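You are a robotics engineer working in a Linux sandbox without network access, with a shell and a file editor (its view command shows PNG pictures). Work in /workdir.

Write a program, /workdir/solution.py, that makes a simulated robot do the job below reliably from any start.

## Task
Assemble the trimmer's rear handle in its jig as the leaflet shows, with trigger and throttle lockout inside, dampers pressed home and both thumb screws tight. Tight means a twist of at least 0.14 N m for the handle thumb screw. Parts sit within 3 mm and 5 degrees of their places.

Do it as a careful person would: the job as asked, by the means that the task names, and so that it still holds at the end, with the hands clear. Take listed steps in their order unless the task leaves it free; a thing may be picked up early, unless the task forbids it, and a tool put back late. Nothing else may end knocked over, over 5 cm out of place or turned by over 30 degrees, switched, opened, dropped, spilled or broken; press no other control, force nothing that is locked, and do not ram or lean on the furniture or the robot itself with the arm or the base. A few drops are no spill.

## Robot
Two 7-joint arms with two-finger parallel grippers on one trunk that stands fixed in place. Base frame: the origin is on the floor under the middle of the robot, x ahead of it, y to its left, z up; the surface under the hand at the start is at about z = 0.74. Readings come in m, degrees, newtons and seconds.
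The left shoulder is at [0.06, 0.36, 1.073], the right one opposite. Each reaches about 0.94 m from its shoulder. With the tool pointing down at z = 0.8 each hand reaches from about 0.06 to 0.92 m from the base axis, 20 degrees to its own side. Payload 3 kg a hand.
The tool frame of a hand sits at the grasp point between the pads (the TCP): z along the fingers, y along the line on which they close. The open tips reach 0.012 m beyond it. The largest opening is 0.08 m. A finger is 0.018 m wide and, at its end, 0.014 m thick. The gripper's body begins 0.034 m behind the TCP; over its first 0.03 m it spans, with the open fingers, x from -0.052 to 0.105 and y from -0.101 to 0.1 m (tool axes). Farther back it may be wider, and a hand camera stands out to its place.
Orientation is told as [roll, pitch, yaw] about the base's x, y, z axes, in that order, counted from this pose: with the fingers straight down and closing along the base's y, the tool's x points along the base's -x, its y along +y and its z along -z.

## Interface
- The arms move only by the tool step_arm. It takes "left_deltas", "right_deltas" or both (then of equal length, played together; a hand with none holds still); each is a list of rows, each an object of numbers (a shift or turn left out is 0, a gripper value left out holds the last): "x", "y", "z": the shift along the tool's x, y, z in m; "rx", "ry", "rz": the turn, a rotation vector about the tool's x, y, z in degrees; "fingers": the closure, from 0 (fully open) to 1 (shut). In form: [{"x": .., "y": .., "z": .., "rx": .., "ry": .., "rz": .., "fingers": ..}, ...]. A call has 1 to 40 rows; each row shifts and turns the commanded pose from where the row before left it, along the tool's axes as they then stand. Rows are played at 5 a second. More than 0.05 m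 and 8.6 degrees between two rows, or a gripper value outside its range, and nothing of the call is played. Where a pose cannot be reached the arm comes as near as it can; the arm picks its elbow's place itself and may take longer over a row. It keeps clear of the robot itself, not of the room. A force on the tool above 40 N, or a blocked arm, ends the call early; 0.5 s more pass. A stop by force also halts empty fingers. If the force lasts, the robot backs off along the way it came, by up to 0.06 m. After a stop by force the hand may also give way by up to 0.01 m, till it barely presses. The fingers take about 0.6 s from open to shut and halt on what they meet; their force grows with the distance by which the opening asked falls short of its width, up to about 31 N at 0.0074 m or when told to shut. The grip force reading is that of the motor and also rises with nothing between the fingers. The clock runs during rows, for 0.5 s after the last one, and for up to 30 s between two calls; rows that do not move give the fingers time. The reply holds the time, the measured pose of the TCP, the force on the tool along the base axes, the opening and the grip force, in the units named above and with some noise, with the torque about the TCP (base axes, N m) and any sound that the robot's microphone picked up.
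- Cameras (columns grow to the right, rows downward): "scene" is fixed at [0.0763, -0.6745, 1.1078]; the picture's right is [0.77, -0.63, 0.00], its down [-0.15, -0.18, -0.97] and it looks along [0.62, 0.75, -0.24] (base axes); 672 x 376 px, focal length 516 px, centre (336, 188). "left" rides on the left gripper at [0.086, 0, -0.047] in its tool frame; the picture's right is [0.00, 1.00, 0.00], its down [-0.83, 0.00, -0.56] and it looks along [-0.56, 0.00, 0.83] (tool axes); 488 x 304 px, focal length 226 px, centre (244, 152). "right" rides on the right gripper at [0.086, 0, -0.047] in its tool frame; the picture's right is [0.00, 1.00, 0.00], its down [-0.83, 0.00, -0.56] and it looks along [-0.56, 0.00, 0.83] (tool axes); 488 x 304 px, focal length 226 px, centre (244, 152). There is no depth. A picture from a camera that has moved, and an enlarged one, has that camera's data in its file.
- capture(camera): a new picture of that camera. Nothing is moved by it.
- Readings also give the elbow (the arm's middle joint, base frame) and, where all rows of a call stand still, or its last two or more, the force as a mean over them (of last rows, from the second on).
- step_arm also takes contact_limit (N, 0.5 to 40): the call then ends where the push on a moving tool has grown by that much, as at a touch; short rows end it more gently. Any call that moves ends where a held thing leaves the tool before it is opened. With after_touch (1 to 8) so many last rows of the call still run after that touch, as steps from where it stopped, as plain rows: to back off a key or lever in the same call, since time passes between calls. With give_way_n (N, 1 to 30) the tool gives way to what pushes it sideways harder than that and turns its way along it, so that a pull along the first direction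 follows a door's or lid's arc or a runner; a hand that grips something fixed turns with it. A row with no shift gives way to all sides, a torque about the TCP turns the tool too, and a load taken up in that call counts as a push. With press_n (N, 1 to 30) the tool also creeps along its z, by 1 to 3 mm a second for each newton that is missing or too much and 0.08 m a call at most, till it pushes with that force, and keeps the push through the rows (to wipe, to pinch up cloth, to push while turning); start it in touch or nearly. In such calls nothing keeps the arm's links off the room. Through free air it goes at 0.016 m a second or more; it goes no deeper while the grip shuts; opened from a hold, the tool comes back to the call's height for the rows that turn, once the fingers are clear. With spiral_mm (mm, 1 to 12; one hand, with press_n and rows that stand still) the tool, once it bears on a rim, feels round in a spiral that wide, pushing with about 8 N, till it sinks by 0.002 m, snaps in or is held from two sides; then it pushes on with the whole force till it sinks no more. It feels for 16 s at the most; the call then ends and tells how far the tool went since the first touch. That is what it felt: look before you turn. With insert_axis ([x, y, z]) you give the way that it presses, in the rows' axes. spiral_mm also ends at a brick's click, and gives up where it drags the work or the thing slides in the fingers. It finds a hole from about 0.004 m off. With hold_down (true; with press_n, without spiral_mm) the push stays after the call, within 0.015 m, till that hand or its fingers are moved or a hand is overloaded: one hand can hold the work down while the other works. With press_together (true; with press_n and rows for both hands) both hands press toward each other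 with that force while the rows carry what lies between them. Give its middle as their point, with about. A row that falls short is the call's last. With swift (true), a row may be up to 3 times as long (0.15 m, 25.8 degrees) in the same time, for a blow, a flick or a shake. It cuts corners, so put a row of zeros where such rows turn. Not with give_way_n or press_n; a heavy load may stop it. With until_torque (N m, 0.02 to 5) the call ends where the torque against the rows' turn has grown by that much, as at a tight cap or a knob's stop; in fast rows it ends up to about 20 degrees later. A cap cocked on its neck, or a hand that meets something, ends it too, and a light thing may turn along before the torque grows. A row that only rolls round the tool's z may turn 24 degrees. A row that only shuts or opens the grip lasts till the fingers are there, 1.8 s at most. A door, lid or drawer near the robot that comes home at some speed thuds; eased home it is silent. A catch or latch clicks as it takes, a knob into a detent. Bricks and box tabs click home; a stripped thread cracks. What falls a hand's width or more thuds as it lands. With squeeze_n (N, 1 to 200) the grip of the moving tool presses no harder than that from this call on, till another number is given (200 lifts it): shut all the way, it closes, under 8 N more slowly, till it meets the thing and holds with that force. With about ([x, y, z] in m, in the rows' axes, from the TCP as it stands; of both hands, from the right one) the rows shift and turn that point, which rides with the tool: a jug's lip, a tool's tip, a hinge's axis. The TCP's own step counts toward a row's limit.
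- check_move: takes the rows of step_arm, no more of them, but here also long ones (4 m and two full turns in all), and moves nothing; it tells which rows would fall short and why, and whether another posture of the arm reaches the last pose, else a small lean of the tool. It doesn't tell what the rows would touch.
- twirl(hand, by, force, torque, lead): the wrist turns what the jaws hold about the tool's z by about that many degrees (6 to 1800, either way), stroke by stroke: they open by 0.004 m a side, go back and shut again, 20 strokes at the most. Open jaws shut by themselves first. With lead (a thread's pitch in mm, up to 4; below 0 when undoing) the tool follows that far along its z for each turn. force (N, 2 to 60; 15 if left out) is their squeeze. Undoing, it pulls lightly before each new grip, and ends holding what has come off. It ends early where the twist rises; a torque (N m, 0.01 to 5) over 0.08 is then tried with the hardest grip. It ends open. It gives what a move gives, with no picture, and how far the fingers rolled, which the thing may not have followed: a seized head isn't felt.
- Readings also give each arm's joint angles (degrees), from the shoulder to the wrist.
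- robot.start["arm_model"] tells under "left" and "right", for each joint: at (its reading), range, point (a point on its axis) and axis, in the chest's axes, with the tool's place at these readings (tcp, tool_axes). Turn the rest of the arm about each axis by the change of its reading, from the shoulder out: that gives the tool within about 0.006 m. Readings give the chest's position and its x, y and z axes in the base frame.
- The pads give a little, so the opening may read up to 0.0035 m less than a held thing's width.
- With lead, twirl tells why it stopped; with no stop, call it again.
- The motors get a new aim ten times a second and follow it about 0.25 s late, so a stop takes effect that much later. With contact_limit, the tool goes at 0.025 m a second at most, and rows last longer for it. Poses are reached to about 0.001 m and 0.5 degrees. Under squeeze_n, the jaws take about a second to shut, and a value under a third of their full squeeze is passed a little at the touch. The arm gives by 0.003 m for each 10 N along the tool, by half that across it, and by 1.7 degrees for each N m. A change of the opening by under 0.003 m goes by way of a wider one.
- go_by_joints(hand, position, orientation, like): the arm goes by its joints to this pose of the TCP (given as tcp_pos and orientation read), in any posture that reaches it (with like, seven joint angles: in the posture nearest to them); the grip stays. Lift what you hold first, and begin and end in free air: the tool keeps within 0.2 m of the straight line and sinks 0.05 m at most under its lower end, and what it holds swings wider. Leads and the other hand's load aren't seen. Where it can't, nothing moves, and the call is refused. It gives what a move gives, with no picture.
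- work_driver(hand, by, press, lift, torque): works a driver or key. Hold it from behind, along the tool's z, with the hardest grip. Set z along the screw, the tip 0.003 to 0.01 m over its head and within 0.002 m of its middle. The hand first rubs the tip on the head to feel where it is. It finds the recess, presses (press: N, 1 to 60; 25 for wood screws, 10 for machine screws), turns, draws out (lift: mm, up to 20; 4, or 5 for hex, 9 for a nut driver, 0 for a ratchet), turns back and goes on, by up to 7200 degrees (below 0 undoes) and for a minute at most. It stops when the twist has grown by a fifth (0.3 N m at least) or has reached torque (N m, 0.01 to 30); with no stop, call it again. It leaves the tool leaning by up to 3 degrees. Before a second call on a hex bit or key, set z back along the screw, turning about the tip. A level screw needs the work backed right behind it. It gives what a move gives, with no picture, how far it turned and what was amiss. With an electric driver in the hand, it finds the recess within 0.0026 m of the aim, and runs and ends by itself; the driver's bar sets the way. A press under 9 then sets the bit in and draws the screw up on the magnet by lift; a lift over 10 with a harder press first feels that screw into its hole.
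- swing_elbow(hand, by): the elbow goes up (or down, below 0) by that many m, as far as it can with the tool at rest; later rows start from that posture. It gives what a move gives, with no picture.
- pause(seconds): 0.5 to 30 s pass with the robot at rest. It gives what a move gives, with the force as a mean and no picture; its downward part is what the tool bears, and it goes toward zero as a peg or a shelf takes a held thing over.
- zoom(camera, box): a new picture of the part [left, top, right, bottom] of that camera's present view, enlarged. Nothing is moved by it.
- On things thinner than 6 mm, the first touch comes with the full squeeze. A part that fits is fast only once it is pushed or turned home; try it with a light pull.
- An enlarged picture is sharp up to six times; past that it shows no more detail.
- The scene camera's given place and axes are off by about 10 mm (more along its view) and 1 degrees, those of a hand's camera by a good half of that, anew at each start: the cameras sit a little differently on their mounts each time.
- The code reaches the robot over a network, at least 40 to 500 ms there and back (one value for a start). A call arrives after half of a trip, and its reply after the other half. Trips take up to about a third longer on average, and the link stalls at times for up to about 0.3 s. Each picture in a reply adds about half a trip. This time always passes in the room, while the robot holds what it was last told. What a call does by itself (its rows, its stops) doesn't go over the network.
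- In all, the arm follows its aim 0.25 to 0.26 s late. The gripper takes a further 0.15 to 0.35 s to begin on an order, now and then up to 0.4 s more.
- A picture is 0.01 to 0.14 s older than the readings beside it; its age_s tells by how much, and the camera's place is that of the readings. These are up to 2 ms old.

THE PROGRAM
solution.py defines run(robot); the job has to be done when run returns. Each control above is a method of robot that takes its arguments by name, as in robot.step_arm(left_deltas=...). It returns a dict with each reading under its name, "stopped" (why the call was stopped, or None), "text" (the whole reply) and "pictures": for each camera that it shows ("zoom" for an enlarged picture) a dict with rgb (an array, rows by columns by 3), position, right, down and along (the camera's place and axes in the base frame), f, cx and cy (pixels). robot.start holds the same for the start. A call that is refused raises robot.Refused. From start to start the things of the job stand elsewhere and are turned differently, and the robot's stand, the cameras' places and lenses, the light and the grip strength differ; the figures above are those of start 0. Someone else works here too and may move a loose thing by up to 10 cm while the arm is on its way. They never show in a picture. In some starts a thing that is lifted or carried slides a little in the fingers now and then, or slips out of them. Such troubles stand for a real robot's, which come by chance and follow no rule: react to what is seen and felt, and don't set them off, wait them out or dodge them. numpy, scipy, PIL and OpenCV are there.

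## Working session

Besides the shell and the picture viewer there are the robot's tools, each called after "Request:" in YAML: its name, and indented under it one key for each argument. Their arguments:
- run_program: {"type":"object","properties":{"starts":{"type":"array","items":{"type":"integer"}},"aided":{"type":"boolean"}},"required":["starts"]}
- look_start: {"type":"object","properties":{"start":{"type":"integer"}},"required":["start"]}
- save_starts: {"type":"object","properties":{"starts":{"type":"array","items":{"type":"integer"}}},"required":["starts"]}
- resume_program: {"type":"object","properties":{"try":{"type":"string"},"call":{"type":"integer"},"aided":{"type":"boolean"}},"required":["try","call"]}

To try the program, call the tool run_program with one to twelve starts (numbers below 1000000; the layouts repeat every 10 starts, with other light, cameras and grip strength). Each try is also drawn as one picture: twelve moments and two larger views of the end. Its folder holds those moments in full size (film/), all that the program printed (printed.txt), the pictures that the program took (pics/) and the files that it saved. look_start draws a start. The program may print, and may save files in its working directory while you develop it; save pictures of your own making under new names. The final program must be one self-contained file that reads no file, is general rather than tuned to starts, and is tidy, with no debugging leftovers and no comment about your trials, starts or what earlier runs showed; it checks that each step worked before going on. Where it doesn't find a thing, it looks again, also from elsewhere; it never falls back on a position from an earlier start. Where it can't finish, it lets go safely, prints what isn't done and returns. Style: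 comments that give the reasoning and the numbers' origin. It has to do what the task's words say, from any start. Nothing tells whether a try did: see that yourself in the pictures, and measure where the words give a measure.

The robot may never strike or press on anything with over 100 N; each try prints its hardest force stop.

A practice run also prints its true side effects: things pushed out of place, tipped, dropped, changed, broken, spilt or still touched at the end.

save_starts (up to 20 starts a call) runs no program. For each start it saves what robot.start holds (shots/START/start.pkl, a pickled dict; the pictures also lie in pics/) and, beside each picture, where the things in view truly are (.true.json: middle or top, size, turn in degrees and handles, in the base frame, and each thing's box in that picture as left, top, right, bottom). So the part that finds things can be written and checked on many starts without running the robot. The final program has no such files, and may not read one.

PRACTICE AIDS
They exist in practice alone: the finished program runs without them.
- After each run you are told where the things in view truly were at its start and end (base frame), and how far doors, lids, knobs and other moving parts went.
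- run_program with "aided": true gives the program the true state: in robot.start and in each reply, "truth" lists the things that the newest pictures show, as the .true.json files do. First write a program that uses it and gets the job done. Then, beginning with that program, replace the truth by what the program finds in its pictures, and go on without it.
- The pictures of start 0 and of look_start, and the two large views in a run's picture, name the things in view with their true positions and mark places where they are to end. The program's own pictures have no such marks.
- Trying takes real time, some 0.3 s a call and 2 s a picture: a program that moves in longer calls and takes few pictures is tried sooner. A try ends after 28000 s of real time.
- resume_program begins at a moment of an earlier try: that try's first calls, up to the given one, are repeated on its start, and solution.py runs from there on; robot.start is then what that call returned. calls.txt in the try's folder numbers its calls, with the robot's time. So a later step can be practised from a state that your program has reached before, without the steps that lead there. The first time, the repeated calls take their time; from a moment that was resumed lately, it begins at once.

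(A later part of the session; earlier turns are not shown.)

```bash
cd /workdir; cat src/f_bench.py
```

```text
# ---------------------------------------------------------------- the bench and what lies on it

PLAIN, FAINT = 0.55, 0.4  # scores of a part that is seen for sure, and of the least that is worth a try


def wall_top(points):
    """Which silhouette points of the lower shell lie on its wall's top, away from gaps and shadows."""
    return (points[:, 2] > WALL - 0.1) & ~in_gap(points)


class Part:
    """A part, and where it was last seen or held."""

    def __init__(self, kind, pose, lost=False):
        self.kind, self.pose = kind, pose
        self.lost = lost  # it is no longer there
        self.upright = True  # it stands squarely on the table, the board or its seat
        self.seat, self.done = None, False  # its seat in the jig's frame once it is there; whether that is checked
        self.failed, self.refusals = [], 0  # grips that haven't worked on it; how often none was found
        self.misses, self.drags = 0, []  # grips that have missed it where it is; the places it was to be dragged to

    @property
    def points(self):
        return carry(self.pose, self.kind.points)

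    @property
    def middle(self):
        return carry(self.pose, self.kind.solid.middle)

    def mask(self, view):
        return self.kind.solid.mask(view, inv(view.camera) @ self.pose)


class Bench:
    # Where each camera looks straight down, so that the views together cover all that the arms reach.
    SCAN = {"right": [(680, -420), (820, -280), (680, -120)], "left": [(680, 310), (820, 170), (680, 40)]}

    def __init__(self, arms):
        self.arms, self.jig, self.parts = arms, None, []
        self.footprints, self.strangeness = Heights(), []
        self.others = self.bare = None

    @property
    def table(self):
        return self.jig[2, 3] - BOARD

    @property
    def known(self):
        return [part for part in self.parts if not part.lost]

    def use(self, arm):
        for other in self.arms:
            if other is not arm:
                other.park()

    def arms_by_distance(self, point):
        return sorted(self.arms, key=lambda arm: np.linalg.norm(arm.shoulder - point))

    def scan(self, shift=0, times=2):
        """Wide views straight down on the whole bench."""
        views = []
        for arm in reversed(self.arms):
            self.use(arm)
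            own = []
            for x, y in self.SCAN[arm.side]:
                arm.travel(eye_on(np.array([x - abs(shift), y + shift, TABLE]), 180, 34, 330), opening=80)
                own.append(arm.look_wide(times))
            if arm.table_colour is None:
                # Bare table is most of what lies in front of the robot.
                spots = np.array([(x, y, TABLE) for x in range(600, 930, 5) for y in range(-450, 200, 5)])
                arm.table_colour = np.median(np.vstack([
                    sample(chroma(View.joined(view.tiles)), view.project(spots))[view.contains(view.project(spots)), :2]
                    for view in own]), 0)
            views += own
        return views

    @staticmethod
    def find_jig(views):
        """The two shells have one outline; the lower one has the brass nuts."""
        rings = np.vstack([np.c_[circle(4.5, x, y), np.full(32, WALL)] for x, y in INSERTS])
        found = []
        for view in views:
            for score, pose in detect(LOWER_SHELL, view, TABLE + BOARD):
                pose, _ = refine(LOWER_SHELL, [view], pose, 10, (8, 8, 1, 0.01, 0.01, 8))
                brass = np.nan_to_num(sample(view.likeness("brass"), view.project(carry(pose, rings)))).mean()
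                note('jig?', score, brass, as_six(pose))
                if brass > 0.5:
                    found.append((score + brass, pose))
        if not found:
            raise Trouble("the lower shell isn't seen")
        return max(found, key=first)[1]

    def calibrate(self, arm, jig):
        """Looks at both ends of the lower shell from several sides, and fits the camera's mount and the
        jig's pose at once. The first arm to do so fixes the jig's pose."""
        self.use(arm)
        corners = carry(jig, LOWER_SHELL.solid.vertices)
        views = []
        for end, turn, pitch in ((1, 180, 34), (-1, 170, 10), (1, 130, 4), (-1, 70, 10), (1, 10, 4), (-1, -50, 16)):
            point = carry(jig, (-5 + 65 * end, -5, WALL))
            arm.travel(arm.viewpoint(point, turn, pitch, 190), opening=80)
            views.append(arm.look(corners[np.linalg.norm(corners - point, axis=1) < 110], 0))
        # Two more from opposite sides, with the shell as near as a held part will be.
        for turn in (90, -90):
            pose = hand(*carry(jig, (0, -45, PIN_TOP + 20)), yaw_of(jig) + turn)
            if arm.reaches(pose):
                arm.travel(pose)
                views.append(arm.look(carry(jig, [(0, -45, WALL)]), 45))
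        arm.offset = np.mean([view.offset for view in views], 0)

        def solve(jig, mount, reach, height):
            def in_cameras(x):
                return [inv(view.nominal @ mount @ nudge(x[:6])) @ jig @ frame(*x[6:]) for view in views]

            # The task gives the mount's error as some 6 mm and 0.6 degrees.
            x, share = fit(LOWER_SHELL, views, in_cameras, (6, 6, 8, 1, 1, 1, 10, 10, height, 3), reach, wall_top)
            note('calibrated', arm.side, as_six(mount @ nudge(x[:6])), as_six(jig @ frame(*x[6:])), share)
            if share < 0.3:
                raise Trouble("the lower shell doesn't fit its pictures")
            return jig @ frame(*x[6:]), mount @ nudge(x[:6])

        jig, mount = solve(jig, np.eye(4), 20, 3)
        if self.jig is None:
            self.jig, arm.mount = solve(self.touch_board(arm, jig), mount, 4, 0.05)
        else:
            _, arm.mount = solve(self.jig, mount, 4, 0.05)
        arm.calibrated = True

    @staticmethod
    def touch_board(arm, jig):
        """Pictures from above hardly tell a higher board from a lower camera; a touch through the shell's
        window does. Returns the jig's pose at the height that was felt."""
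        touch = min((hand(*carry(jig, (0, -12, 12)), yaw_of(jig) + turn) for turn in (90, -90)),
                    key=lambda pose: abs(arm.twist(pose)))
        sunk = arm.feel(touch)
        if abs(sunk) > 8:
            raise Trouble("the jig's board isn't felt where it is seen")
        return raised(jig, -sunk)

    def survey(self, shift):
        """Finds the jig, calibrates the cameras on it, and finds the parts."""
        views = self.scan(shift)
        jig = self.find_jig(views)
        for arm in self.arms_by_distance(jig[:3, 3]):
            if not arm.calibrated:
                self.calibrate(arm, jig if self.jig is None else self.jig)
        # Of two parts that look alike the larger or plainer one comes first, and can't be found twice.
        self.parts = []
        for kind in (UPPER_SHELL, LOCKOUT, TRIGGER, SWITCH, GUIDE, DAMPER, SCREW, SPRING):
            count = sum(kind is other for other, _ in STEPS)
            found = self.candidates(kind, views)[:count]
            self.parts += [Part(kind, pose) for pose in found]
            self.parts += [Part(kind, self.jig, lost=True) for _ in range(count - len(found))]
        self.map_bench(views)

    def conceal(self, views, sought=None):
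        """Marks in the views the known things, each under the colour of what it might be taken for. If the
        upper shell is sought, it may well lie on the lower one."""
        for view in views:
            to_camera = inv(view.camera)
            masks = {"dark grey": LOWER_SHELL.solid.mask(view, to_camera @ self.jig) * (sought is not UPPER_SHELL),
                     "yellow": NUTS.mask(view, to_camera @ self.jig), "parts": np.zeros(view.shape, np.uint8)}
            for part in self.known:
                masks[part.kind.colour] = masks.get(part.kind.colour, 0) | part.mask(view)
                if part.kind is UPPER_SHELL:
                    view.lid = LID.mask(view, to_camera @ part.pose) > 0
                elif part.seat is None or part.kind is SCREW:
                    masks["parts"] |= part.mask(view)
            view.explained = {colour: cv2.dilate(mask, np.ones((5, 5))) > 0 for colour, mask in masks.items()}
            view.explained["knob"] = view.explained["dark grey"] & ~view.lid | view.explained["parts"]
        return views

    def search(self, part):
        """Finds a lost part: round where it last was, then all over the bench."""
        kind, last = part.kind, np.r_[part.middle[:2], self.table + 15]
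        arm = self.arms_by_distance(last)[0]
        times = 4 if kind is SPRING else 2  # its turns show only when it is much enlarged

        def nearby():
            self.use(arm)
            for turn, pitch in ((180, 34), (70, 16)):
                arm.travel(arm.viewpoint(last, turn, pitch, 240), opening=80)
                yield arm.look_wide(times)

        tried = []
        for look in (nearby, lambda: self.scan(0, times), lambda: self.scan(50, times)):
            views = list(look())
            points = [carry(pose, kind.solid.middle) for pose in self.candidates(kind, views)[:2]]
            points += [point for _, point in sorted(self.strays(kind, self.conceal(views), last) + [(0.25, last)], key=first)[::-1]]
            while points and not any(score > PLAIN for _, score, _ in tried):
                point = points.pop(0)
                if all(np.linalg.norm(point - other) > 4 + 0.2 * kind.solid.radius for other, _, _ in tried):
                    score, pose = self.locate(kind.fallen, point)
                    tried.append((point, score, pose))
                    if score > FAINT:  # it may have been at the edge of the pictures
                        points.insert(0, carry(pose, kind.solid.middle))
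            _, score, pose = max(tried, key=operator.itemgetter(1))
            if score > PLAIN:
                break
        if score < FAINT:
            raise Missing(f"the {kind.name} is nowhere to be seen")
        self.settle(part, pose)
        self.map_bench(views)

    def strays(self, kind, views, last):
        """The places where the views agree on a patch of the part's colour that nothing known explains,
        a little over the table or the jig, as (score, point). Those near its last place and on bare ground count most."""
        ground = np.mgrid[480:1000:2.5, -700:600:2.5].reshape(2, -1).T
        ground = np.c_[ground, Heights().stamp(JIG, self.jig).at(ground).clip(self.table, self.jig[2, 3])]
        ground = ground[(Heights(self.others).at(ground) < self.table + TALLEST + 1)
                        & (carry(inv(self.jig), ground)[:, 1] > -FRONT - 10)]
        rises = np.array([5, 9, 13, 18, 24, 31, 39, 48, 57])
        highest = np.where(np.linalg.norm(ground - self.jig[:3, 3], axis=1) < 160, 57, 31 if kind is SCREW else 24)
        spots, seen = ground[:, None] + rises[:, None] * (0, 0, 1), []
        for view in views:
            scale = view.scale(view.on_level(view.centre, self.table))
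            likeness = cv2.GaussianBlur(np.nan_to_num(view.likeness(kind.fallen.colour)), (0, 0), 0.35 * kind.solid.radius * scale)
            likeness[view.fingers()] = np.nan
            seen.append(np.vstack([sample(likeness, view.project(some), np.nan) for some in np.array_split(spots, 4)]))
        scores = (np.nansum(seen, 0) / np.maximum(np.isfinite(seen).sum(0), 2) + np.nan_to_num(np.fmin.reduce(seen))) / 2
        weights = (0.6 + 0.4 * Heights(self.bare).at(ground)) * (0.6 + 0.4 * np.exp(-np.linalg.norm(ground - last, axis=1) / 200))
        scores *= weights[:, None] * (1 - rises / 400) * (rises <= highest[:, None])
        found = []
        while scores.max() > 0.12 and len(found) < 4:
            point = spots[np.unravel_index(scores.argmax(), scores.shape)]
            found.append((scores.max(), point))
            note('  stray', point, scores.max())
            scores[np.linalg.norm(ground[:, :2] - point[:2], axis=1) < kind.solid.radius + 8] = 0
        return found

    def look_round(self, arm, point, radius, sides=((150, 34), (140, 0), (30, 0))):
        """Close views of a place: straight down, and aslant from two sides."""
        self.use(arm)
        corners, views = point + radius * np.vstack([np.eye(3), -np.eye(3)]), []
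        for turn, pitch in sides:
            arm.travel(arm.viewpoint(point, turn, pitch, 160 + radius / 2), opening=80)
            views.append(arm.look(corners))
        return views

    def locate(self, kind, point):
        """Looks closely for a lost part near the point; returns how well it is seen, and its pose."""
        heights = self.heights()
        views = self.conceal(self.look_round(self.arms_by_distance(point)[0], point, 1.3 * kind.solid.radius + 8), kind)
        score, pose = recognise(kind, views, point, heights)
        if kind is SPRING and (score < PLAIN or lean_of(pose) < 15):  # if it stands, its turns hardly show
            level = heights.at(circle(COIL, *point[:2])).min()
            for _, guess in detect_spring(views[0], level):
                standing, plain = spring_from_above(views[:1], guess)
                if plain > 0.3 and np.linalg.norm(guess[:2, 3] - point[:2]) < 15:
                    score, pose = 1.0, standing
        note('  located', kind.name, score, *(() if pose is None else (carry(pose, kind.solid.middle), 'lean', lean_of(pose), 'yaw', yaw_of(pose))))
        return score, pose

    def settle(self, part, pose):
        """Takes up the pose in which a lost part is seen."""
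        kind = part.kind
        if kind.reversible:
            # The way up can't be seen. Most likely it has toppled once, about a line that has stayed as it was.
            pose = max(pose, kind.overturned(pose), key=lambda one: 3 * one[2, 2] + (
                one[:3, 2] @ part.pose[:3, 2] if kind.round else np.trace(one[:3, :3].T @ part.pose[:3, :3])))
        level = eased(pose, kind.solid.middle, 180)
        levels = {UPPER_SHELL: [-BOARD, WALL], SCREW: [-BOARD]}.get(kind, [-BOARD, 0, FLOOR])
        drop = min((level[2, 3] - self.jig[2, 3] - z for z in levels), key=abs)
        part.upright = bool(lean_of(pose) < (2.5 if kind is UPPER_SHELL else 5 if kind.flat else 10) and abs(drop) < 2.5)
        part.pose, part.lost = raised(level, -drop) if part.upright else pose, False
        if kind is SCREW and not part.upright:
            self.settle_screw(part)
        note('  settled', kind.name, part.upright, part.middle, lean_of(part.pose), drop)

    def settle_screw(self, screw):
        """Pictures tell a screw's lean to a few degrees only, but on anything level it has just a few ways to rest."""
        lean, middle = lean_of(screw.pose), SCREW.solid.middle
        for seat in (self.jig @ frame(x, y, WALL) for x, y in INSERTS):  # it may be in its hole, and even turned in
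            shift = screw.middle - carry(seat, middle)
            if lean < 45 and np.linalg.norm(shift[:2]) < 4 and -8 < shift[2] < 5:
                screw.pose, screw.upright = seat, True
                return
        under = self.heights(screw).at(np.array([screw.middle, screw.pose[:3, 3]]))
        for rest, height in {0: middle[2], **SCREW_RESTS}.items():
            drop = screw.middle[2] - under[0] - height
            if abs(lean - rest) < 8 and np.ptp(under) < 0.5 and abs(drop) < 2.5:
                screw.pose = raised(eased(screw.pose, middle, lean - rest), -drop)

    def candidates(self, kind, views):
        """Poses in which the views show a further part of this kind on the table, the likeliest first."""
        found = []
        for view in views:
            explained = JIG.mask(view, inv(view.camera) @ self.jig)
            for part in self.known:
                explained |= part.mask(view)
            for score, pose in detect(kind, view, self.table):
                if explained[kind.solid.mask(view, inv(view.camera) @ pose) > 0].mean() < 0.4:
                    found.append((score, pose, view))
        found.sort(key=lambda item: -item[0])
        places = []
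        while found:
            score, pose, view = found[0]
            middle, close = carry(pose, kind.solid.middle), 6 + 0.3 * kind.solid.radius
            near = [np.linalg.norm(carry(other, kind.solid.middle) - middle) < close for _, other, _ in found]
            found = [item for item, same in zip(found, near) if not same]
            if self.on_bare_table(kind, pose, view):
                if kind is not SPRING:
                    pose = refine(kind, [view], pose, 4, (3, 3, 0.01, 0.01, 0.01, 6))[0]
                places.append((score + 0.1 * min(sum(near) - 1, 2), pose))
        places.sort(key=lambda place: -place[0])
        note(kind.name, [(round(float(s), 2), *p[:2, 3].round().astype(int).tolist(), round(yaw_of(p))) for s, p in places[:4]])
        return [pose for score, pose in places if score > (0.75 if kind is SPRING else 0.5)]

    @staticmethod
    def on_bare_table(kind, pose, view):
        """Whether there is table round the part, as there isn't round the leaflet's drawings."""
        size = view.scale(pose[:3, 3])
        distance = cv2.distanceTransform(1 - kind.solid.mask(view, inv(view.camera) @ pose), cv2.DIST_L2, 3)
        around = (distance > 5 * size) & (distance < 15 * size) & ~view.fingers()
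        a, b, _ = view.colours()
        return around.any() and (np.hypot(a, b)[around] < 0.15).mean() > 0.3

    def map_bench(self, views):
        """Notes where the table is bare, and how high the things that aren't parts may stand."""
        cells = np.stack(np.meshgrid(*[np.arange(0, n, 2.0) for n in Heights.SHAPE], indexing="ij"), -1)
        spots = np.dstack([cells + Heights.CORNER + 0.5, np.full(cells.shape[:2], self.table + 3)])
        for view in views:
            a, b, light = view.colours()
            picture = np.where(view.fingers(), np.nan, np.maximum(np.hypot(a, b) / 0.13, -light / 0.9))
            self.strangeness.append(sample(picture.astype(np.float32), view.project(spots), np.nan))
        strange = np.fmin.reduce(self.strangeness)  # table seen from one side is table
        self.footprints.stamp(JIG, self.jig)
        for part in self.known:
            self.footprints.stamp(part.kind.solid, part.pose)
        known = cv2.dilate(self.footprints.grid[::2, ::2], np.ones((9, 9))) > 0
        taken = cv2.morphologyEx(((strange > 1) & ~known).astype(np.uint8), cv2.MORPH_OPEN, np.ones((2, 2)))
        taken = cv2.morphologyEx(taken, cv2.MORPH_CLOSE, np.ones((9, 9))) > 0
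        x = spots[..., 0]
        on_bench = carry(inv(self.jig), spots)[..., 1] > -FRONT
        bare = ~taken & (np.isfinite(strange) | known) & on_bench
        # Behind the last bare spot of each strip stands the leaflet.
        back = np.maximum(np.where(bare, x, 0).max(0), self.jig[0, 3] + 120)
        heights = np.zeros(x.shape)
        count, labels = cv2.connectedComponents((taken & on_bench & (x < back)).astype(np.uint8))
        for thing in (labels == label for label in range(1, count)):
            size = sorted(cv2.minAreaRect(2 * np.argwhere(thing).astype(np.float32))[1])
            heights[thing] = BLOCK[2] if np.allclose(size, BLOCK[:2], atol=14) else TALLEST
        heights, self.bare = (np.kron(grid, np.ones((2, 2))).astype(np.float32) for grid in (self.table + heights, bare))
        self.others = np.maximum(heights, leaflet_from(back.repeat(2)), dtype=np.float32)
        for arm in self.arms:
            arm.room = Heights(self.others)

    def heights(self, without=None):
        heights = Heights(self.others).stamp(JIG, self.jig)
        for part in self.known:
            if part is not without:
                heights.stamp(part.kind.solid, part.pose)
                if part.kind is SPRING and part.seat is not None:  # it has play on its pin, and turns at a touch
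                    heights.stamp(disc(8.5, 0, 0, SPRING_TOP), part.pose)
        return heights

    def rests(self, part, heights):
        """Upright poses at a few spots, well apart, with bare table all round for the part and the fingers."""
        solid = part.kind.solid
        free = ((self.bare > 0) & (heights.grid < self.table + 1)).astype(np.uint8)
        room = Heights(cv2.distanceTransform(free, cv2.DIST_L2, 5))
        spots = np.mgrid[560:860:10, -450:400:10].reshape(2, -1).T
        spots = spots[room.at(spots) > min(solid.radius + 25, 65)]
        # In easy reach, but back from the table's edge, and on the way from the part to the jig.
        order = (np.maximum(spots[:, 0] - 700, 3 * (700 - spots[:, 0])) + 0.3 * np.linalg.norm(spots - part.middle[:2], axis=1)
                 + 0.5 * np.linalg.norm(spots - self.jig[:2, 3], axis=1)).argsort()
        chosen = []
        for spot in spots[order]:
            if all(np.linalg.norm(spot - other) > 55 for other in chosen):
                chosen.append(spot)
        poses = [frame(*spot, self.table, yaw_of(self.jig) + yaw) @ frame(*-solid.middle[:2])
                 for spot in chosen[:12] for yaw in range(0, 360, 30)]
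        return [pose for pose in poses if room.at(carry(pose, solid.vertices)).min() >= 12]

    def look_at_jig(self, arm):
        """Looks down on the jig. The lower shell has a millimetre of play in it, so it is measured anew."""
        self.use(arm)
        arm.travel(arm.viewpoint(carry(self.jig, (0, 0, WALL)), 165, 34, 180), opening=80)
        view = arm.look(carry(self.jig, LOWER_SHELL.solid.vertices))
        pose, share = refine(LOWER_SHELL, [view], self.jig, 3, (2, 2, 0.01, 0.01, 0.01, 1), trusted=wall_top,
                             heights=self.heights())
        note('  shell', as_six(pose), share, 'change', as_six(inv(self.jig) @ pose))
        if share > 0.5:
            self.jig = pose
        return view
```

```bash
cd /workdir; cat src/c_vision.py
```

```text
# ---------------------------------------------------------------- seeing
# Colours are told by log(red / green) and log(blue / green), less those of the table in the same
# picture; that takes out exposure, shadow and the camera's colour cast. Each class is a score of
# those two and of the log brightness, with the scores at which it begins and at which it is sure.

COLOURS = {
    "blue": (lambda a, b, light: b - a, 0.7, 1.3),
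    "red": (lambda a, b, light: a, 0.22, 0.6),
    "yellow": (lambda a, b, light: -b - np.maximum(a, -3 * a - 0.3), 0.12, 0.5),
    "brass": (lambda a, b, light: np.exp(light) * (0.35 - b), 0.15, 0.5),
    "grey": (lambda a, b, light: np.minimum(b, 1.2 - b), 0.04, 0.3),
    "dark grey": (lambda a, b, light: np.minimum(b.clip(-0.1, 0.5), 1 + 3.5 * a) - 0.5 * light, 0.1, 0.75),
    "hole": (lambda a, b, light: -light, 0.6, 2.2),
}


# The hand camera's pose in the tool's frame, from the told places of its pictures.
CAMERA = frame(85.85, 0, -47.4, 0, -34.22) @ frame(yaw=90)


def chroma(rgb):
    logs = np.log(cv2.GaussianBlur(rgb.astype(np.float32), (0, 0), 0.7) + 4)
    return np.dstack([logs[..., 0] - logs[..., 1], logs[..., 2] - logs[..., 1], logs.mean(2)])


def stripes(light, scale):
    """How plainly each place is striped at the spring's pitch of 2 mm (a little less when seen aslant).
    The coil mirrors what is round it, so it has no colour of its own."""
    small = cv2.resize(light, None, fx=4 / scale, fy=4 / scale, interpolation=cv2.INTER_AREA)
    fine = (small - cv2.GaussianBlur(small, (0, 0), 3)).clip(-0.05, 0.05)  # cut, so that one hard edge doesn't count
    u, v = np.mgrid[-20:21, -20:21] / 4
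    energy = 0
    for angle in np.radians(np.arange(0, 180, 12)):
        along, across = u * math.cos(angle) + v * math.sin(angle), v * math.cos(angle) - u * math.sin(angle)
        window = np.exp(-(along / 2.2) ** 2 / 2 - across ** 2 / 2)
        waves = [(window / window.sum() * wave(2 * np.pi * along / 1.8)).astype(np.float32) for wave in (np.cos, np.sin)]
        energy = np.maximum(energy, np.hypot(*[cv2.filter2D(fine, -1, wave) for wave in waves]))
    return (cv2.resize(energy, light.shape[::-1]) - 0.008) / 0.012


class Lens:
    """A pinhole: picture size, focal length and centre."""

    def __init__(self, shape, f, centre):
        self.shape, self.f, self.centre = shape, f, np.asarray(centre, float)

    def pixels(self, points):
        return self.centre + self.f * points[..., :2] / np.maximum(points[..., 2:], 1.0)

    def contains(self, pixels):
        return ((pixels >= 0) & (pixels <= np.array(self.shape[::-1]) - 1)).all(-1)


class View(Lens):
    """A hand camera's picture (one, or a square of tiles) and the pose it was taken from."""

    def __init__(self, arm, boxes):
        self.boxes = [[int(edge) for edge in box] for box in boxes]
        tiles = [arm.link.call("zoom", camera=arm.side, box=box)["pictures"]["zoom"] for box in self.boxes]
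        told = tiles[0]
        self.tiles = [tile["rgb"] for tile in tiles]
        super().__init__(self.joined(self.tiles).shape[:2], told["f"], (told["cx"] - 0.5, told["cy"] - 0.5))
        self.arm, self.opening, self.told = arm, arm.opening, np.eye(4)
        axes = np.array([told["right"], told["down"], told["along"]], float).T
        self.told[:3, :3] = Rotation.from_matrix(axes).as_matrix()
        self.told[:3, 3] = 1000 * np.asarray(told["position"])
        self.offset = self.told[:3, 3] - carry(arm.pose, CAMERA[:3, 3])
        self.relative = self.hidden = None
        self.explained = {}  # by colour, where things of that colour are known to be
        self.lid = np.zeros(self.shape, bool)  # where the upper shell's top is

    @staticmethod
    def joined(tiles):
        n = math.isqrt(len(tiles))
        return np.vstack([np.hstack(tiles[k:k + n]) for k in range(0, n * n, n)])

    @property
    def nominal(self):
        return frame(*-self.arm.offset) @ self.told

    @property
    def camera(self):
        return self.nominal @ self.arm.mount

    @property
    def tool(self):
        return self.nominal @ inv(CAMERA)

    def project(self, points):
        return self.pixels(carry(inv(self.camera), points))

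    def on_level(self, pixel, z):
        camera = self.camera
        ray = camera[:3, :3] @ np.r_[(np.asarray(pixel) - self.centre) / self.f, 1]
        return camera[:3, 3] + ray * (z - camera[2, 3]) / min(ray[2], -0.05)

    def colours(self):
        """Both chromas and the brightness against the table's; each tile has its own exposure."""
        if self.relative is None:
            tiles = []
            for tile in map(chroma, self.tiles):
                few = tile[::4, ::4].reshape(-1, 3)
                table = few[np.abs(few[:, :2] - self.arm.table_colour).max(1) < 0.13]
                plenty = len(table) > 0.15 * len(few)
                level = np.median(table, 0) if plenty else np.r_[self.arm.table_colour, np.percentile(few[:, 2], 75)]
                tiles.append(tile - level.astype(np.float32))
            self.relative = self.joined(tiles)
        return cv2.split(self.relative)

    def fingers(self):
        """Where the fingers are in the picture, with a margin that is wide until the camera is calibrated."""
        margin = 0.8 if self.arm.calibrated else 12
        if self.hidden is None or self.hidden[0] != margin:
            bodies = [prism(box(-9.5 - margin, 9.5 + margin, *sorted([side * (self.opening / 2 - margin), side * (
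                self.opening / 2 + thick + margin)])), -30, end + margin)
                for side in (-1, 1) for thick, end in ((15.5, 12), (22, -7))]
            self.hidden = margin, Solid(*bodies).mask(self, inv(self.camera) @ self.tool) > 0
        return self.hidden[1]

    def likeness(self, colour):
        """From 0 to 1, how much each pixel is of that colour; NaN behind the fingers and where it is explained."""
        a, b, light = self.colours()
        if colour == "striped":
            picture = stripes(light, self.scale(self.on_level(self.centre, TABLE + 15)))
        else:
            score, low, high = COLOURS["dark grey" if colour == "knob" else colour]
            picture = (score(a, b, light) - low) / (high - low)
        if colour == "knob" and self.lid.any():  # on the upper shell it shows only by its darker sides
            picture[self.lid] = (np.median(light[self.lid]) - light[self.lid] - 0.15) / 0.4
        picture = picture.clip(0, 1).astype(np.float32)
        picture[self.fingers() | self.explained.get(colour, False)] = np.nan
        return picture

    def scale(self, point):
        return self.f / max(20.0, carry(inv(self.camera), point)[2])


def find_edges(likeness, pixels, normals, reach):
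    """Along each normal, the offset of the steepest fall in likeness, and its height (NaN if hidden)."""
    offsets = np.arange(-reach - 2, reach + 3.0)
    profile = sample(likeness, pixels[:, None] + offsets[:, None] * normals[:, None], np.nan)
    fall = (profile[:, :-4] + profile[:, 1:-3] - profile[:, 3:-1] - profile[:, 4:]) / 2
    hidden = np.isnan(fall[:, reach])
    fall = np.nan_to_num(fall)
    k = np.clip(np.argmax(fall * (1 - 0.4 * (offsets[2:-2] / reach) ** 2), 1), 1, 2 * reach - 1)
    before, peak, after = (fall[np.arange(len(k)), k + j] for j in (-1, 0, 1))
    fine = np.clip(0.5 * (before - after) / np.minimum(before - 2 * peak + after, -1e-6), -1, 1)
    return k - reach + fine, np.where(hidden, np.nan, peak)


def fit(kind, views, in_cameras, spread, reach, trusted=None, heights=None):
    """Moves the part's silhouette onto the edges of its colour.

    in_cameras(x) gives the part's pose in each view's camera; x starts at zero and is expected within
    spread. reach is the first search range in mm. Points that aren't trusted, or that the heights hide,
    are left out. Returns x and the share of the silhouette that then lies on an edge in the worst view.
    """
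    # Further unknowns, in pixels: each picture's own shift (0.002 of its focal length, for what the
    # calibration leaves), and last how far a colour's edge lies outside the true one.
    n = len(spread)
    prior = 1 / np.r_[spread, np.repeat([0.002 * view.f for view in views], 2), 0.5] ** 2
    x, steps = np.zeros(len(prior)), 0.01 * np.eye(n)
    looks = [(k, view, solid, view.likeness(colour)) for k, view in enumerate(views) for solid, colour in kind.looks]
    for halvings in (0, 0.5, 1, 2, 3, 4, 9, 9):
        poses, shifted = in_cameras(x[:n]), [in_cameras(x[:n] + step) for step in steps]
        slopes, misses, ranges, owners, looked = [], [], [], [], np.zeros(len(views))
        for k, view, solid, likeness in looks:
            pose, own = poses[k], slice(n + 2 * k, n + 2 * k + 2)
            points, normals = solid.silhouette(view, pose, int(65 * solid.radius ** 0.5))
            keep = trusted(points) if trusted else np.ones(len(points), bool)
            if heights:
                keep &= heights.in_sight(carry(view.camera @ pose, points), view.camera[:3, 3])
            points, normals = points[keep], normals[keep]
            if not len(points):
                continue
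            pixels, seen = view.pixels(carry(pose, points)), carry(pose, points)
            span = int(np.clip(max(reach / 2 ** halvings, 0.5) * view.f / np.median(seen[:, 2]), 3, 60))
            offset, height = find_edges(likeness, pixels + x[own] + x[-1] * normals, normals, span)
            looked[k] += np.isfinite(height).sum()
            good = height > 0.25
            moved = np.stack([view.pixels(carry(other[k], points)) - pixels for other in shifted], 1) / 0.01
            slope = np.zeros((len(points), len(x)))
            slope[:, :n], slope[:, own], slope[:, -1] = (moved * normals[:, None]).sum(2), normals, 1
            slopes.append(slope[good])
            misses.append(offset[good])
            ranges.append(np.full(good.sum(), span))
            owners += [k] * good.sum()
        if sum(map(len, misses)) < 20:
            return x[:n], 0.0
        slopes, misses, ranges = np.vstack(slopes), np.concatenate(misses), np.concatenate(ranges)
        change = np.zeros(len(x))
        for _ in range(5):
            # Neighbouring points err together, so some twenty of them count as one.
            weights = 0.05 / (0.2 * ranges) ** 2 / (1 + ((misses - slopes @ change) / (0.45 * ranges)) ** 2) ** 2
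            weights *= (ranges / 3) ** 1.5
            weighted = slopes.T * weights
            change = np.linalg.solve(weighted @ slopes + np.diag(prior), weighted @ misses - prior * x)
        x += change
    fitting = np.bincount(owners, np.abs(misses - slopes @ change) < 0.6 * ranges, len(views))
    return x[:n], (fitting / np.maximum(looked, 1))[looked >= 0.1 * looked.max()].min()


class Patch(Lens):
    """A cut-out of a likeness round a point, shrunk to so many px over the solid's radius, in which the
    solid's silhouettes are tried up to roam mm off."""

    def __init__(self, solid, view, likeness, point, roam, size=28):
        self.solid, self.view, self.to_camera, self.pixel = solid, view, inv(view.camera), view.project(point)
        scale = min(view.scale(point), size / solid.radius)
        self.shrink, self.roam = scale / view.scale(point), int(roam * scale) + 1
        half = int(1.45 * solid.radius * scale) + 5
        warp = np.c_[self.shrink * np.eye(2), half + self.roam - self.shrink * self.pixel]
        self.patch = np.nan_to_num(cv2.warpAffine(likeness, warp, (2 * (half + self.roam) + 1,) * 2, borderValue=np.nan), nan=0.3)
        super().__init__((2 * half + 1,) * 2, view.f * self.shrink, (view.centre - self.pixel) * self.shrink + half)

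    def places(self, spots):
        """Where in a response the solid has its middle at these spots."""
        return (self.view.project(spots) - self.pixel) * self.shrink + self.roam

    def correlate(self, template):
        return cv2.matchTemplate(self.patch, template.astype(np.float32), cv2.TM_CCORR)

    def response(self, pose):
        """For each shift of the silhouette, the likeness inside it less that around it."""
        inside = self.solid.mask(self, self.to_camera @ pose)
        around = cv2.dilate(inside, np.ones((3, 3)), iterations=3) - inside
        return self.correlate(inside / max(1, inside.sum()) - around / max(1, around.sum()))


class CoilPatch(Patch):
    """The spring has no outline to speak of, so its turns are matched: a wave that winds round the coil."""
    TURN, ALONG = np.mgrid[0:2 * np.pi:0.05, 0.4:17.8:0.2].reshape(2, -1)
    OUTWARD = np.c_[np.cos(TURN), np.sin(TURN), 0 * TURN]
    SURFACE = COIL * OUTWARD + np.outer(ALONG, (0, 0, 1))
    WAVE = np.exp(1j * (2 * np.pi * ALONG / PITCH - TURN))

    def __init__(self, view, point, roam):
        light, scale = view.colours()[2], view.scale(point)
        fine = (light - cv2.GaussianBlur(light, (0, 0), 0.6 * scale)) * ~view.fingers()
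        fine /= np.sqrt(cv2.GaussianBlur(fine ** 2, (0, 0), scale) + 0.02 ** 2)
        super().__init__(SPRING.solid, view, fine, point, roam, 50)

    def response(self, pose):
        """For each shift, the wave's strength in the picture, scaled to match a silhouette's response."""
        pose = self.to_camera @ pose
        points = carry(pose, self.SURFACE)
        facing = np.maximum(-(points * (self.OUTWARD @ pose[:3, :3].T)).sum(1) / np.linalg.norm(points, axis=1), 0) ** 2
        cells = np.ravel_multi_index(self.pixels(points).round().astype(int).T[::-1], self.shape, mode="clip")
        templates = [np.bincount(cells, wave * facing, np.prod(self.shape)).reshape(self.shape) for wave in (self.WAVE.real, self.WAVE.imag)]
        return 2.5 * np.hypot(*map(self.correlate, templates)) / (facing.sum() + 300)


class EdgePatch(Patch):
    """A screw has the shells' colour, so it is matched by the directions of its edges, on any ground."""

    def __init__(self, view, point, roam):
        edges = edge_directions(view, view.scale(point), 0.4, 0.08) * ~(view.fingers() | view.explained["parts"])[..., None]
        super().__init__(FALLEN_SCREW.solid, view, edges, point, roam, 48)

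    def response(self, pose):
        inside = np.zeros(self.shape, np.float32)
        for body in self.solid.bodies:
            corners = np.round(16 * self.pixels(carry(self.to_camera @ pose, body.reshape(-1, 3)))).astype(np.int32)
            cv2.fillConvexPoly(inside, cv2.convexHull(corners), 1, shift=4)
        dy, dx = np.gradient(cv2.GaussianBlur(inside, (0, 0), 0.7))
        return self.correlate(np.dstack([dx * dx - dy * dy, 2 * dx * dy]) / (dx * dx + dy * dy).sum())


def detect_spring(view, level):
    """The spring's sides mirror the table, so it is found by its top: a grey ring round a dark bore."""
    spacing, top = 0.7, level + SPRING_TOP
    x, y = view.on_level(view.centre, top)[:2]
    extent = min(400, (view.camera[2, 3] - top) * 1.2 * view.shape[1] / 2 / view.f)
    steps = np.arange(-extent, extent, spacing)
    spots = np.stack(np.broadcast_arrays(x + steps[np.abs(steps) < 260, None], y + steps, top), -1)
    a, b, light = view.colours()
    pixels = view.project(spots)
    grey, light = sample(np.where(view.fingers(), 0, np.minimum(b - a, 0.5)), pixels), sample(light, pixels)
    distance = np.hypot(*np.mgrid[-14:15, -14:15]) * spacing

    def mean(picture, inner, outer):
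        kernel = ((distance >= inner) & (distance < outer)).astype(np.float32)
        return cv2.filter2D(picture, -1, kernel / kernel.sum())

    # Against table or wood the ring stands out by being grey, against the shell by being light.
    ring_light, ring_grey = mean(light, 4, 5.2), mean(grey, 4, 5.2)
    standing_out = np.maximum(ring_grey - np.abs(mean(grey, 7.5, 9.8)),
                              np.minimum(ring_grey, 0.3 * (ring_light - mean(light, 7.5, 9.8))))
    score = np.minimum(ring_light - mean(light, 0, 3), standing_out / 0.2)
    peaks = np.argwhere((score > 0.3) & (score == cv2.dilate(score, np.ones((15, 15)))))
    return [(min(1.0, 0.3 + score[i, j] / 2), frame(*spots[i, j, :2], level)) for i, j in peaks]


def detect(kind, view, level):
    """Every place in a wide view where the part may stand on that level, as (score, pose)."""
    if kind is SPRING:
        return detect_spring(view, level)
    likeness = view.likeness(kind.colour)
    blobs = cv2.morphologyEx((likeness > 0.5).astype(np.uint8), cv2.MORPH_CLOSE, np.ones((3, 3)))
    _, _, stats, centres = cv2.connectedComponentsWithStats(blobs)
    solid, found = kind.solid, []
    turns = [frame(yaw=yaw) @ frame(*-solid.middle) for yaw in ([0] if kind.round else range(0, 360, 10))]
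    for (_, _, width, height, area), pixel in zip(stats[1:], centres[1:]):
        point = view.on_level(pixel, level + solid.middle[2])
        scale = view.scale(point)
        if 0.12 < area / (np.pi * (solid.radius * scale) ** 2) < 2.5:
            roam = max(0.4 * solid.radius, max(width, height) / scale / 2 - 0.8 * solid.radius)
            patch = Patch(solid, view, likeness, point, roam)
            (_, score, _, at), turn = max(((cv2.minMaxLoc(patch.response(frame(*point) @ turn)), turn) for turn in turns),
                                          key=lambda tried: tried[0][1])
            if score > 0.45:
                found.append((score, frame(*view.on_level(pixel + (np.array(at) - patch.roam) / patch.shrink, point[2])) @ turn))
    return found


def refine(kind, views, pose, reach=6.0, spread=(5, 5, 1, 0.01, 0.01, 10), axes=np.eye(4), **options):
    """The part's pose fitted to the views, and the share of its silhouette that fits. spread is how
    far the pose may be off along and about these axes, through the part's middle."""
    centre = axes.copy()
    centre[:3, 3] = carry(pose, kind.solid.middle)
    cameras = [inv(view.camera) @ centre for view in views]
    rest = inv(centre) @ pose
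    x, share = fit(kind, views, lambda x: [camera @ nudge(x) @ rest for camera in cameras], spread, reach, **options)
    return centre @ nudge(x) @ rest, share


@functools.cache
def attitudes(kind):
    """Poses with the part's middle at the origin, some 18 degrees apart, for every way that it can lie.
    The upper shell is too wide to topple; it and the spring's turns need finer steps."""
    step, most = {UPPER_SHELL: (8, 16), SPRING: (6, 90), FALLEN_SCREW: (9, 180)}.get(kind, (18, 90 if kind.reversible else 180))
    return [frame(yaw=heading, pitch=lean) @ frame(yaw=spin) @ frame(*-kind.solid.middle)
            for lean in range(0, most + 1, step)
            for heading in np.linspace(0, 360, max(1, round(360 / step * math.sin(math.radians(lean)))), False)
            for spin in range(0, 1 if kind.round else 360, step)]


def contrast(solid, view, colour, pose):
    return Patch(solid, view, view.likeness(colour), carry(pose, solid.middle), 0).response(pose).max()


def matches(patches, point, roam, turns):
    """For each attitude, how well the patches together show it at its best spot near the point, and that pose."""
    spots = point + np.mgrid[-12:13, -12:13, -12:13].reshape(3, -1).T * roam / 12
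    places = [patch.places(spots) for patch in patches]
    for turn in turns:
        scores = sum(sample(patch.response(frame(*point) @ turn), at) for patch, at in zip(patches, places))
        yield scores.max() / len(patches), frame(*spots[scores.argmax()]) @ turn


def recognise(kind, views, point, heights):
    """The pose that best explains close views from several sides, however the part lies near the point,
    and how well it does. The attitudes that suit the first view are tried at every spot of a grid, and the
    best are refined."""
    solid, roam = kind.solid, 8 + 0.5 * kind.solid.radius if kind is not FALLEN_SCREW else 15

    def possible(pose, give):
        """Nothing lies under the table, and no pin stands out through the upper shell's top."""
        tops = carry(pose, LID_SPOTS)
        return carry(pose, solid.vertices)[:, 2].min() > heights.grid.min() - give and (
            kind is not UPPER_SHELL or (heights.at(tops) - tops[:, 2]).max() < give)

    special = {SPRING: CoilPatch, FALLEN_SCREW: EdgePatch}.get(kind)
    patches = [special(view, point, 1.3 * roam) if special
               else Patch(solid, view, view.likeness(kind.colour), point, 1.3 * roam, 20) for view in views]
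    turns = sorted(attitudes(kind), key=lambda turn: -patches[0].response(frame(*point) @ turn).max())[:300]
    starts = [(score, pose) for score, pose in matches(patches, point, roam, turns)
              if possible(pose, 6)]
    if special and starts:  # these have no silhouette of one colour, so the same is done in finer steps
        score, pose = 0, max(starts, key=first)[1]
        for _ in range(4):
            middle, before = carry(pose, solid.middle), score
            turns = [frame(*-middle) @ pose @ frame(*solid.middle) @ nudge((0, 0, 0, a, b, 0)) @ frame(*-solid.middle)
                     for a in range(-6, 7, 2) for b in range(-6, 7, 2)]
            score, pose = max(matches([special(view, middle, 5) for view in views], middle, 3, turns), key=first)
            if score < before + 0.01:
                break
        if kind is FALLEN_SCREW:  # the jig has edges enough to match half of it, but no dark knob
            score += 0.45 * max(contrast(SCREW.solid, view, "knob", pose) for view in views) - 0.1
        return score, pose
    fits = []
    for _, pose in sorted(starts, key=first)[-8:]:
        pose, share = refine(kind, views, pose, 3 + 0.06 * solid.radius, (5, 5, 5, 15, 15, 15), heights=heights)
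        score = np.mean([contrast(shape, view, colour, pose) for view in views for shape, colour in kind.looks])
        if possible(pose, 3):
            fits.append(((share + score) / 2, pose))
    return max(fits, key=first, default=(0.0, None))


def spring_from_above(views, pose):
    """The upright spring's pose from pictures straight down its bore, and how plainly they show it. Its
    top turn mirrors the ceiling as a white ring; its yaw puts the upper leg's sides and end on edges."""
    steps, yaws = np.arange(-140, 141) / 10, np.arange(0, 360, 0.5)
    spots = carry(pose, np.stack(np.broadcast_arrays(steps, steps[:, None], SPRING_TOP), -1))
    radius = np.hypot(*np.mgrid[-60:61, -60:61]) / 10
    inside, ring, outside = (((radius > COIL + a) & (radius < COIL + b)).astype(np.float32)
                             for a, b in ((-1.1, -0.6), (-0.4, 0.4), (0.6, 1.1)))
    kernel = ring / ring.sum() - (inside / inside.sum() + outside / outside.sum()) / 2
    # For each of the three edges, a row of points just on the leg and one just beside it.
    along, across = np.linspace(3.2, LEG - 0.3, 8), np.linspace(-0.35, 0.35, 8)
    rows = [[np.broadcast_arrays(COIL + side * (WIRE + off), along) for off in (-0.25, 0.25)] for side in (-1, 1)]
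    rows = np.moveaxis(rows + [[np.broadcast_arrays(COIL + across, LEG + off) for off in (-0.3, 0.3)]], 2, -1)
    rows = np.array([rows @ frame(yaw=yaw)[:2, :2].T for yaw in yaws])
    centres, contrasts, evidence = [], [], np.zeros(len(yaws))
    for view in views:
        picture = cv2.GaussianBlur(sample(np.dstack(view.colours()), view.project(spots)), (0, 0), 1)
        _, peak, _, at = cv2.minMaxLoc(cv2.filter2D(picture[..., 1:].sum(2), -1, kernel)[80:-80, 80:-80])
        centres.append(steps[np.add(at, 80)])
        contrasts.append(peak)
        on, beside = np.moveaxis(sample(picture, 10 * (rows + centres[-1] - steps[0])).mean(3) * (2, 2, 1), 2, 0)
        evidence += np.log(0.04 + np.linalg.norm(on - beside, axis=2)).sum(1)
    return pose @ frame(*np.mean(centres, 0), 0, yaws[np.argmax(evidence)]), min(contrasts)


def edge_directions(view, scale, blur=0.1, faint=0.3):
    """Each pixel's edge direction as a doubled angle, which a change of light or background leaves alone.
    The picture is blurred by so many mm first; an edge of the faint contrast per mm counts half."""
    picture = cv2.GaussianBlur(np.dstack(view.colours()), (0, 0), max(0.7, blur * scale))
    dy, dx = np.gradient(picture * np.float32(scale), axis=(0, 1))
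    energy = (dx * dx + dy * dy).sum(2) + faint ** 2
    return np.dstack([(dx * dx - dy * dy).sum(2), 2 * (dx * dy).sum(2)]) / energy[..., None]


def slide(kind, before, after, held):
    """Compares two pictures of a part in the fingers: its shift in mm, and how well it matches unshifted."""
    pose = inv(before.camera) @ before.tool @ held
    scale = before.scale(before.tool[:3, 3])
    roam = int(6 * scale)
    inside = cv2.dilate(kind.solid.mask(before, pose), np.ones((int(scale) | 1,) * 2)) * ~before.fingers()
    old = edge_directions(before, scale) * inside[..., None]
    new = np.pad(edge_directions(after, scale), ((roam, roam), (roam, roam), (0, 0)))
    scores = cv2.matchTemplate(new, old, cv2.TM_CCORR) / (old * old).sum()
    return (np.array(cv2.minMaxLoc(scores)[3]) - roam) / scale, scores[roam, roam], scores.max()
```

```bash
cd /workdir/dev; cat t57.py; time ./py t57.py 028_start31 2>&1 | tail -40
```

```text
# memory and time along a replay
from lib import *
import resource,functools as F
def peak(): return resource.getrusage(resource.RUSAGE_SELF).ru_maxrss//1024
class Lazy:
    class Refused(Exception): pass
    def __init__(s,run): s.start,s.log=pickle.load(open(glob.glob(f'/workdir/runs/{run}*/log.pkl')[0],'rb')); s.i=0
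    def __getattr__(s,name):
        def f(**k):
            n,kk,r=s.log[s.i]; s.i+=1
            if n!=name: raise Done(f'call {s.i}: log has {n}, asked {name}')
            return dict(r,pictures={a:dict(p,rgb=cv2.imdecode(p['rgb'],1)) for a,p in r['pictures'].items()})
        return f
note=lambda *a:None
def wrap_(cls,name):
    f=getattr(cls,name); st=isinstance(cls.__dict__[name],staticmethod)
    def g(*a,**k):
        p,t=peak(),time.process_time(); out=f(*a,**k)
        if peak()>p+3 or time.process_time()-t>1: print(name,'peak',peak(),'rss',rss(),'cpu',round(time.process_time()-t,1))
        return out
    setattr(cls,name,staticmethod(g) if st else g)
for n in 'scan find_jig calibrate candidates map_bench strays locate'.split(): wrap_(Bench,n)
for n in 'plan measure_spring take'.split(): wrap_(Job,n)
R=Lazy(sys.argv[1]); print('start',peak(),rss())
try: Job(R).assemble()
except Done as e: print(e)
start 134 133
scan peak 200 rss 174 cpu 0.2
jig? 0.652859628200531 0.0 [ 936.52778536  307.89713045  751.36681582   -0.0001071     0.00005279 -161.94910157]
jig? 0.7563797831535339 1.0 [769.68117453 -10.25223557 752.17754163   0.0000644   -0.00011457 -89.33808273]
jig? 0.7210608720779419 0.99888456 [773.34765938   4.16866115 757.28504425   0.00103539   0.00076193 -89.94276293]
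find_jig peak 248 rss 248 cpu 0.6
calibrated right [ 7.97611174  2.68591165  7.11497129 -0.26461312  0.08955056 -0.08495079] [768.89562762  -4.33041641 751.01549183   0.00006521  -0.00011436 -90.04005017] 0.896358543417367
    lower [ -0.30439339   0.47797824 -11.28453211] [-0.1, 1.4, 0.1] stopped in row 9 (right hand): the force None
    pressed 4 {} [-1.4, -1.6, 3.8] None 
  felt -1.2845321108015924
calibrated right [ 8.01907267  3.48959329  6.05696058 -0.2156862   0.08333104 -0.04933105] [768.79453474  -4.39928385 752.29348384   0.00006524  -0.00011435 -90.06992586] 0.8986666666666666
calibrate peak 263 rss 264 cpu 0.8
calibrated left [-6.52527765 -0.60855562  1.99713972 -0.13150939 -0.00414203  0.52484913] [769.17294074  -4.39487994 750.74097067   0.00006511  -0.00011439 -89.95438087] 0.8734177215189873
calibrated left [-6.38719085  0.32306484  0.61669681 -0.04210418 -0.0496567   0.63728291] [769.06741592  -4.32963978 752.28913048   0.00006525  -0.00011435 -90.07852594] 0.875
calibrate peak 267 rss 267 cpu 0.9
upper shell [(0.58, 938, 314, -163)]
throttle lockout [(1.06, 665, 190, 73)]
trigger [(1.04, 694, 398, 6)]
stop switch [(1.1, 743, -271, 87)]
cable guide [(0.88, 890, -131, -172)]
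damper [(0.99, 585, -138, 0), (0.98, 661, 106, 0)]
thumb screw [(1.01, 805, -153, 0), (1.0, 785, -358, 1)]
return spring [(1.1, 641, -151, 0), (0.6, 980, -158, 0), (0.57, 798, -156, 0), (0.53, 667, 92, 0)]
candidates peak 331 rss 260 cpu 1.6
plan damper right direct cost 1.2573744333042176 pitch 6.681728738868802e-05 0.00011433520392876795 yaw 45.0 grip [ 0.   0.  23.5] 18
Trying again: the right arm fell 44 mm and 127 degrees short.
TROUBLE the right arm fell 44 mm and 127 degrees short
plan damper right direct cost 1.2533262864119288 pitch -6.159662272170807e-05 0.00011433520392876795 yaw 165.0 grip [ 0.   0.  23.5] 18
  unwind right [39.4, 21.8, -21.2, 128.3, -81.0, 9.6, -69.7]
call 84: log has zoom, asked go_by_joints
real	0m6.663s
user	0m7.352s
sys	0m0.271s
```

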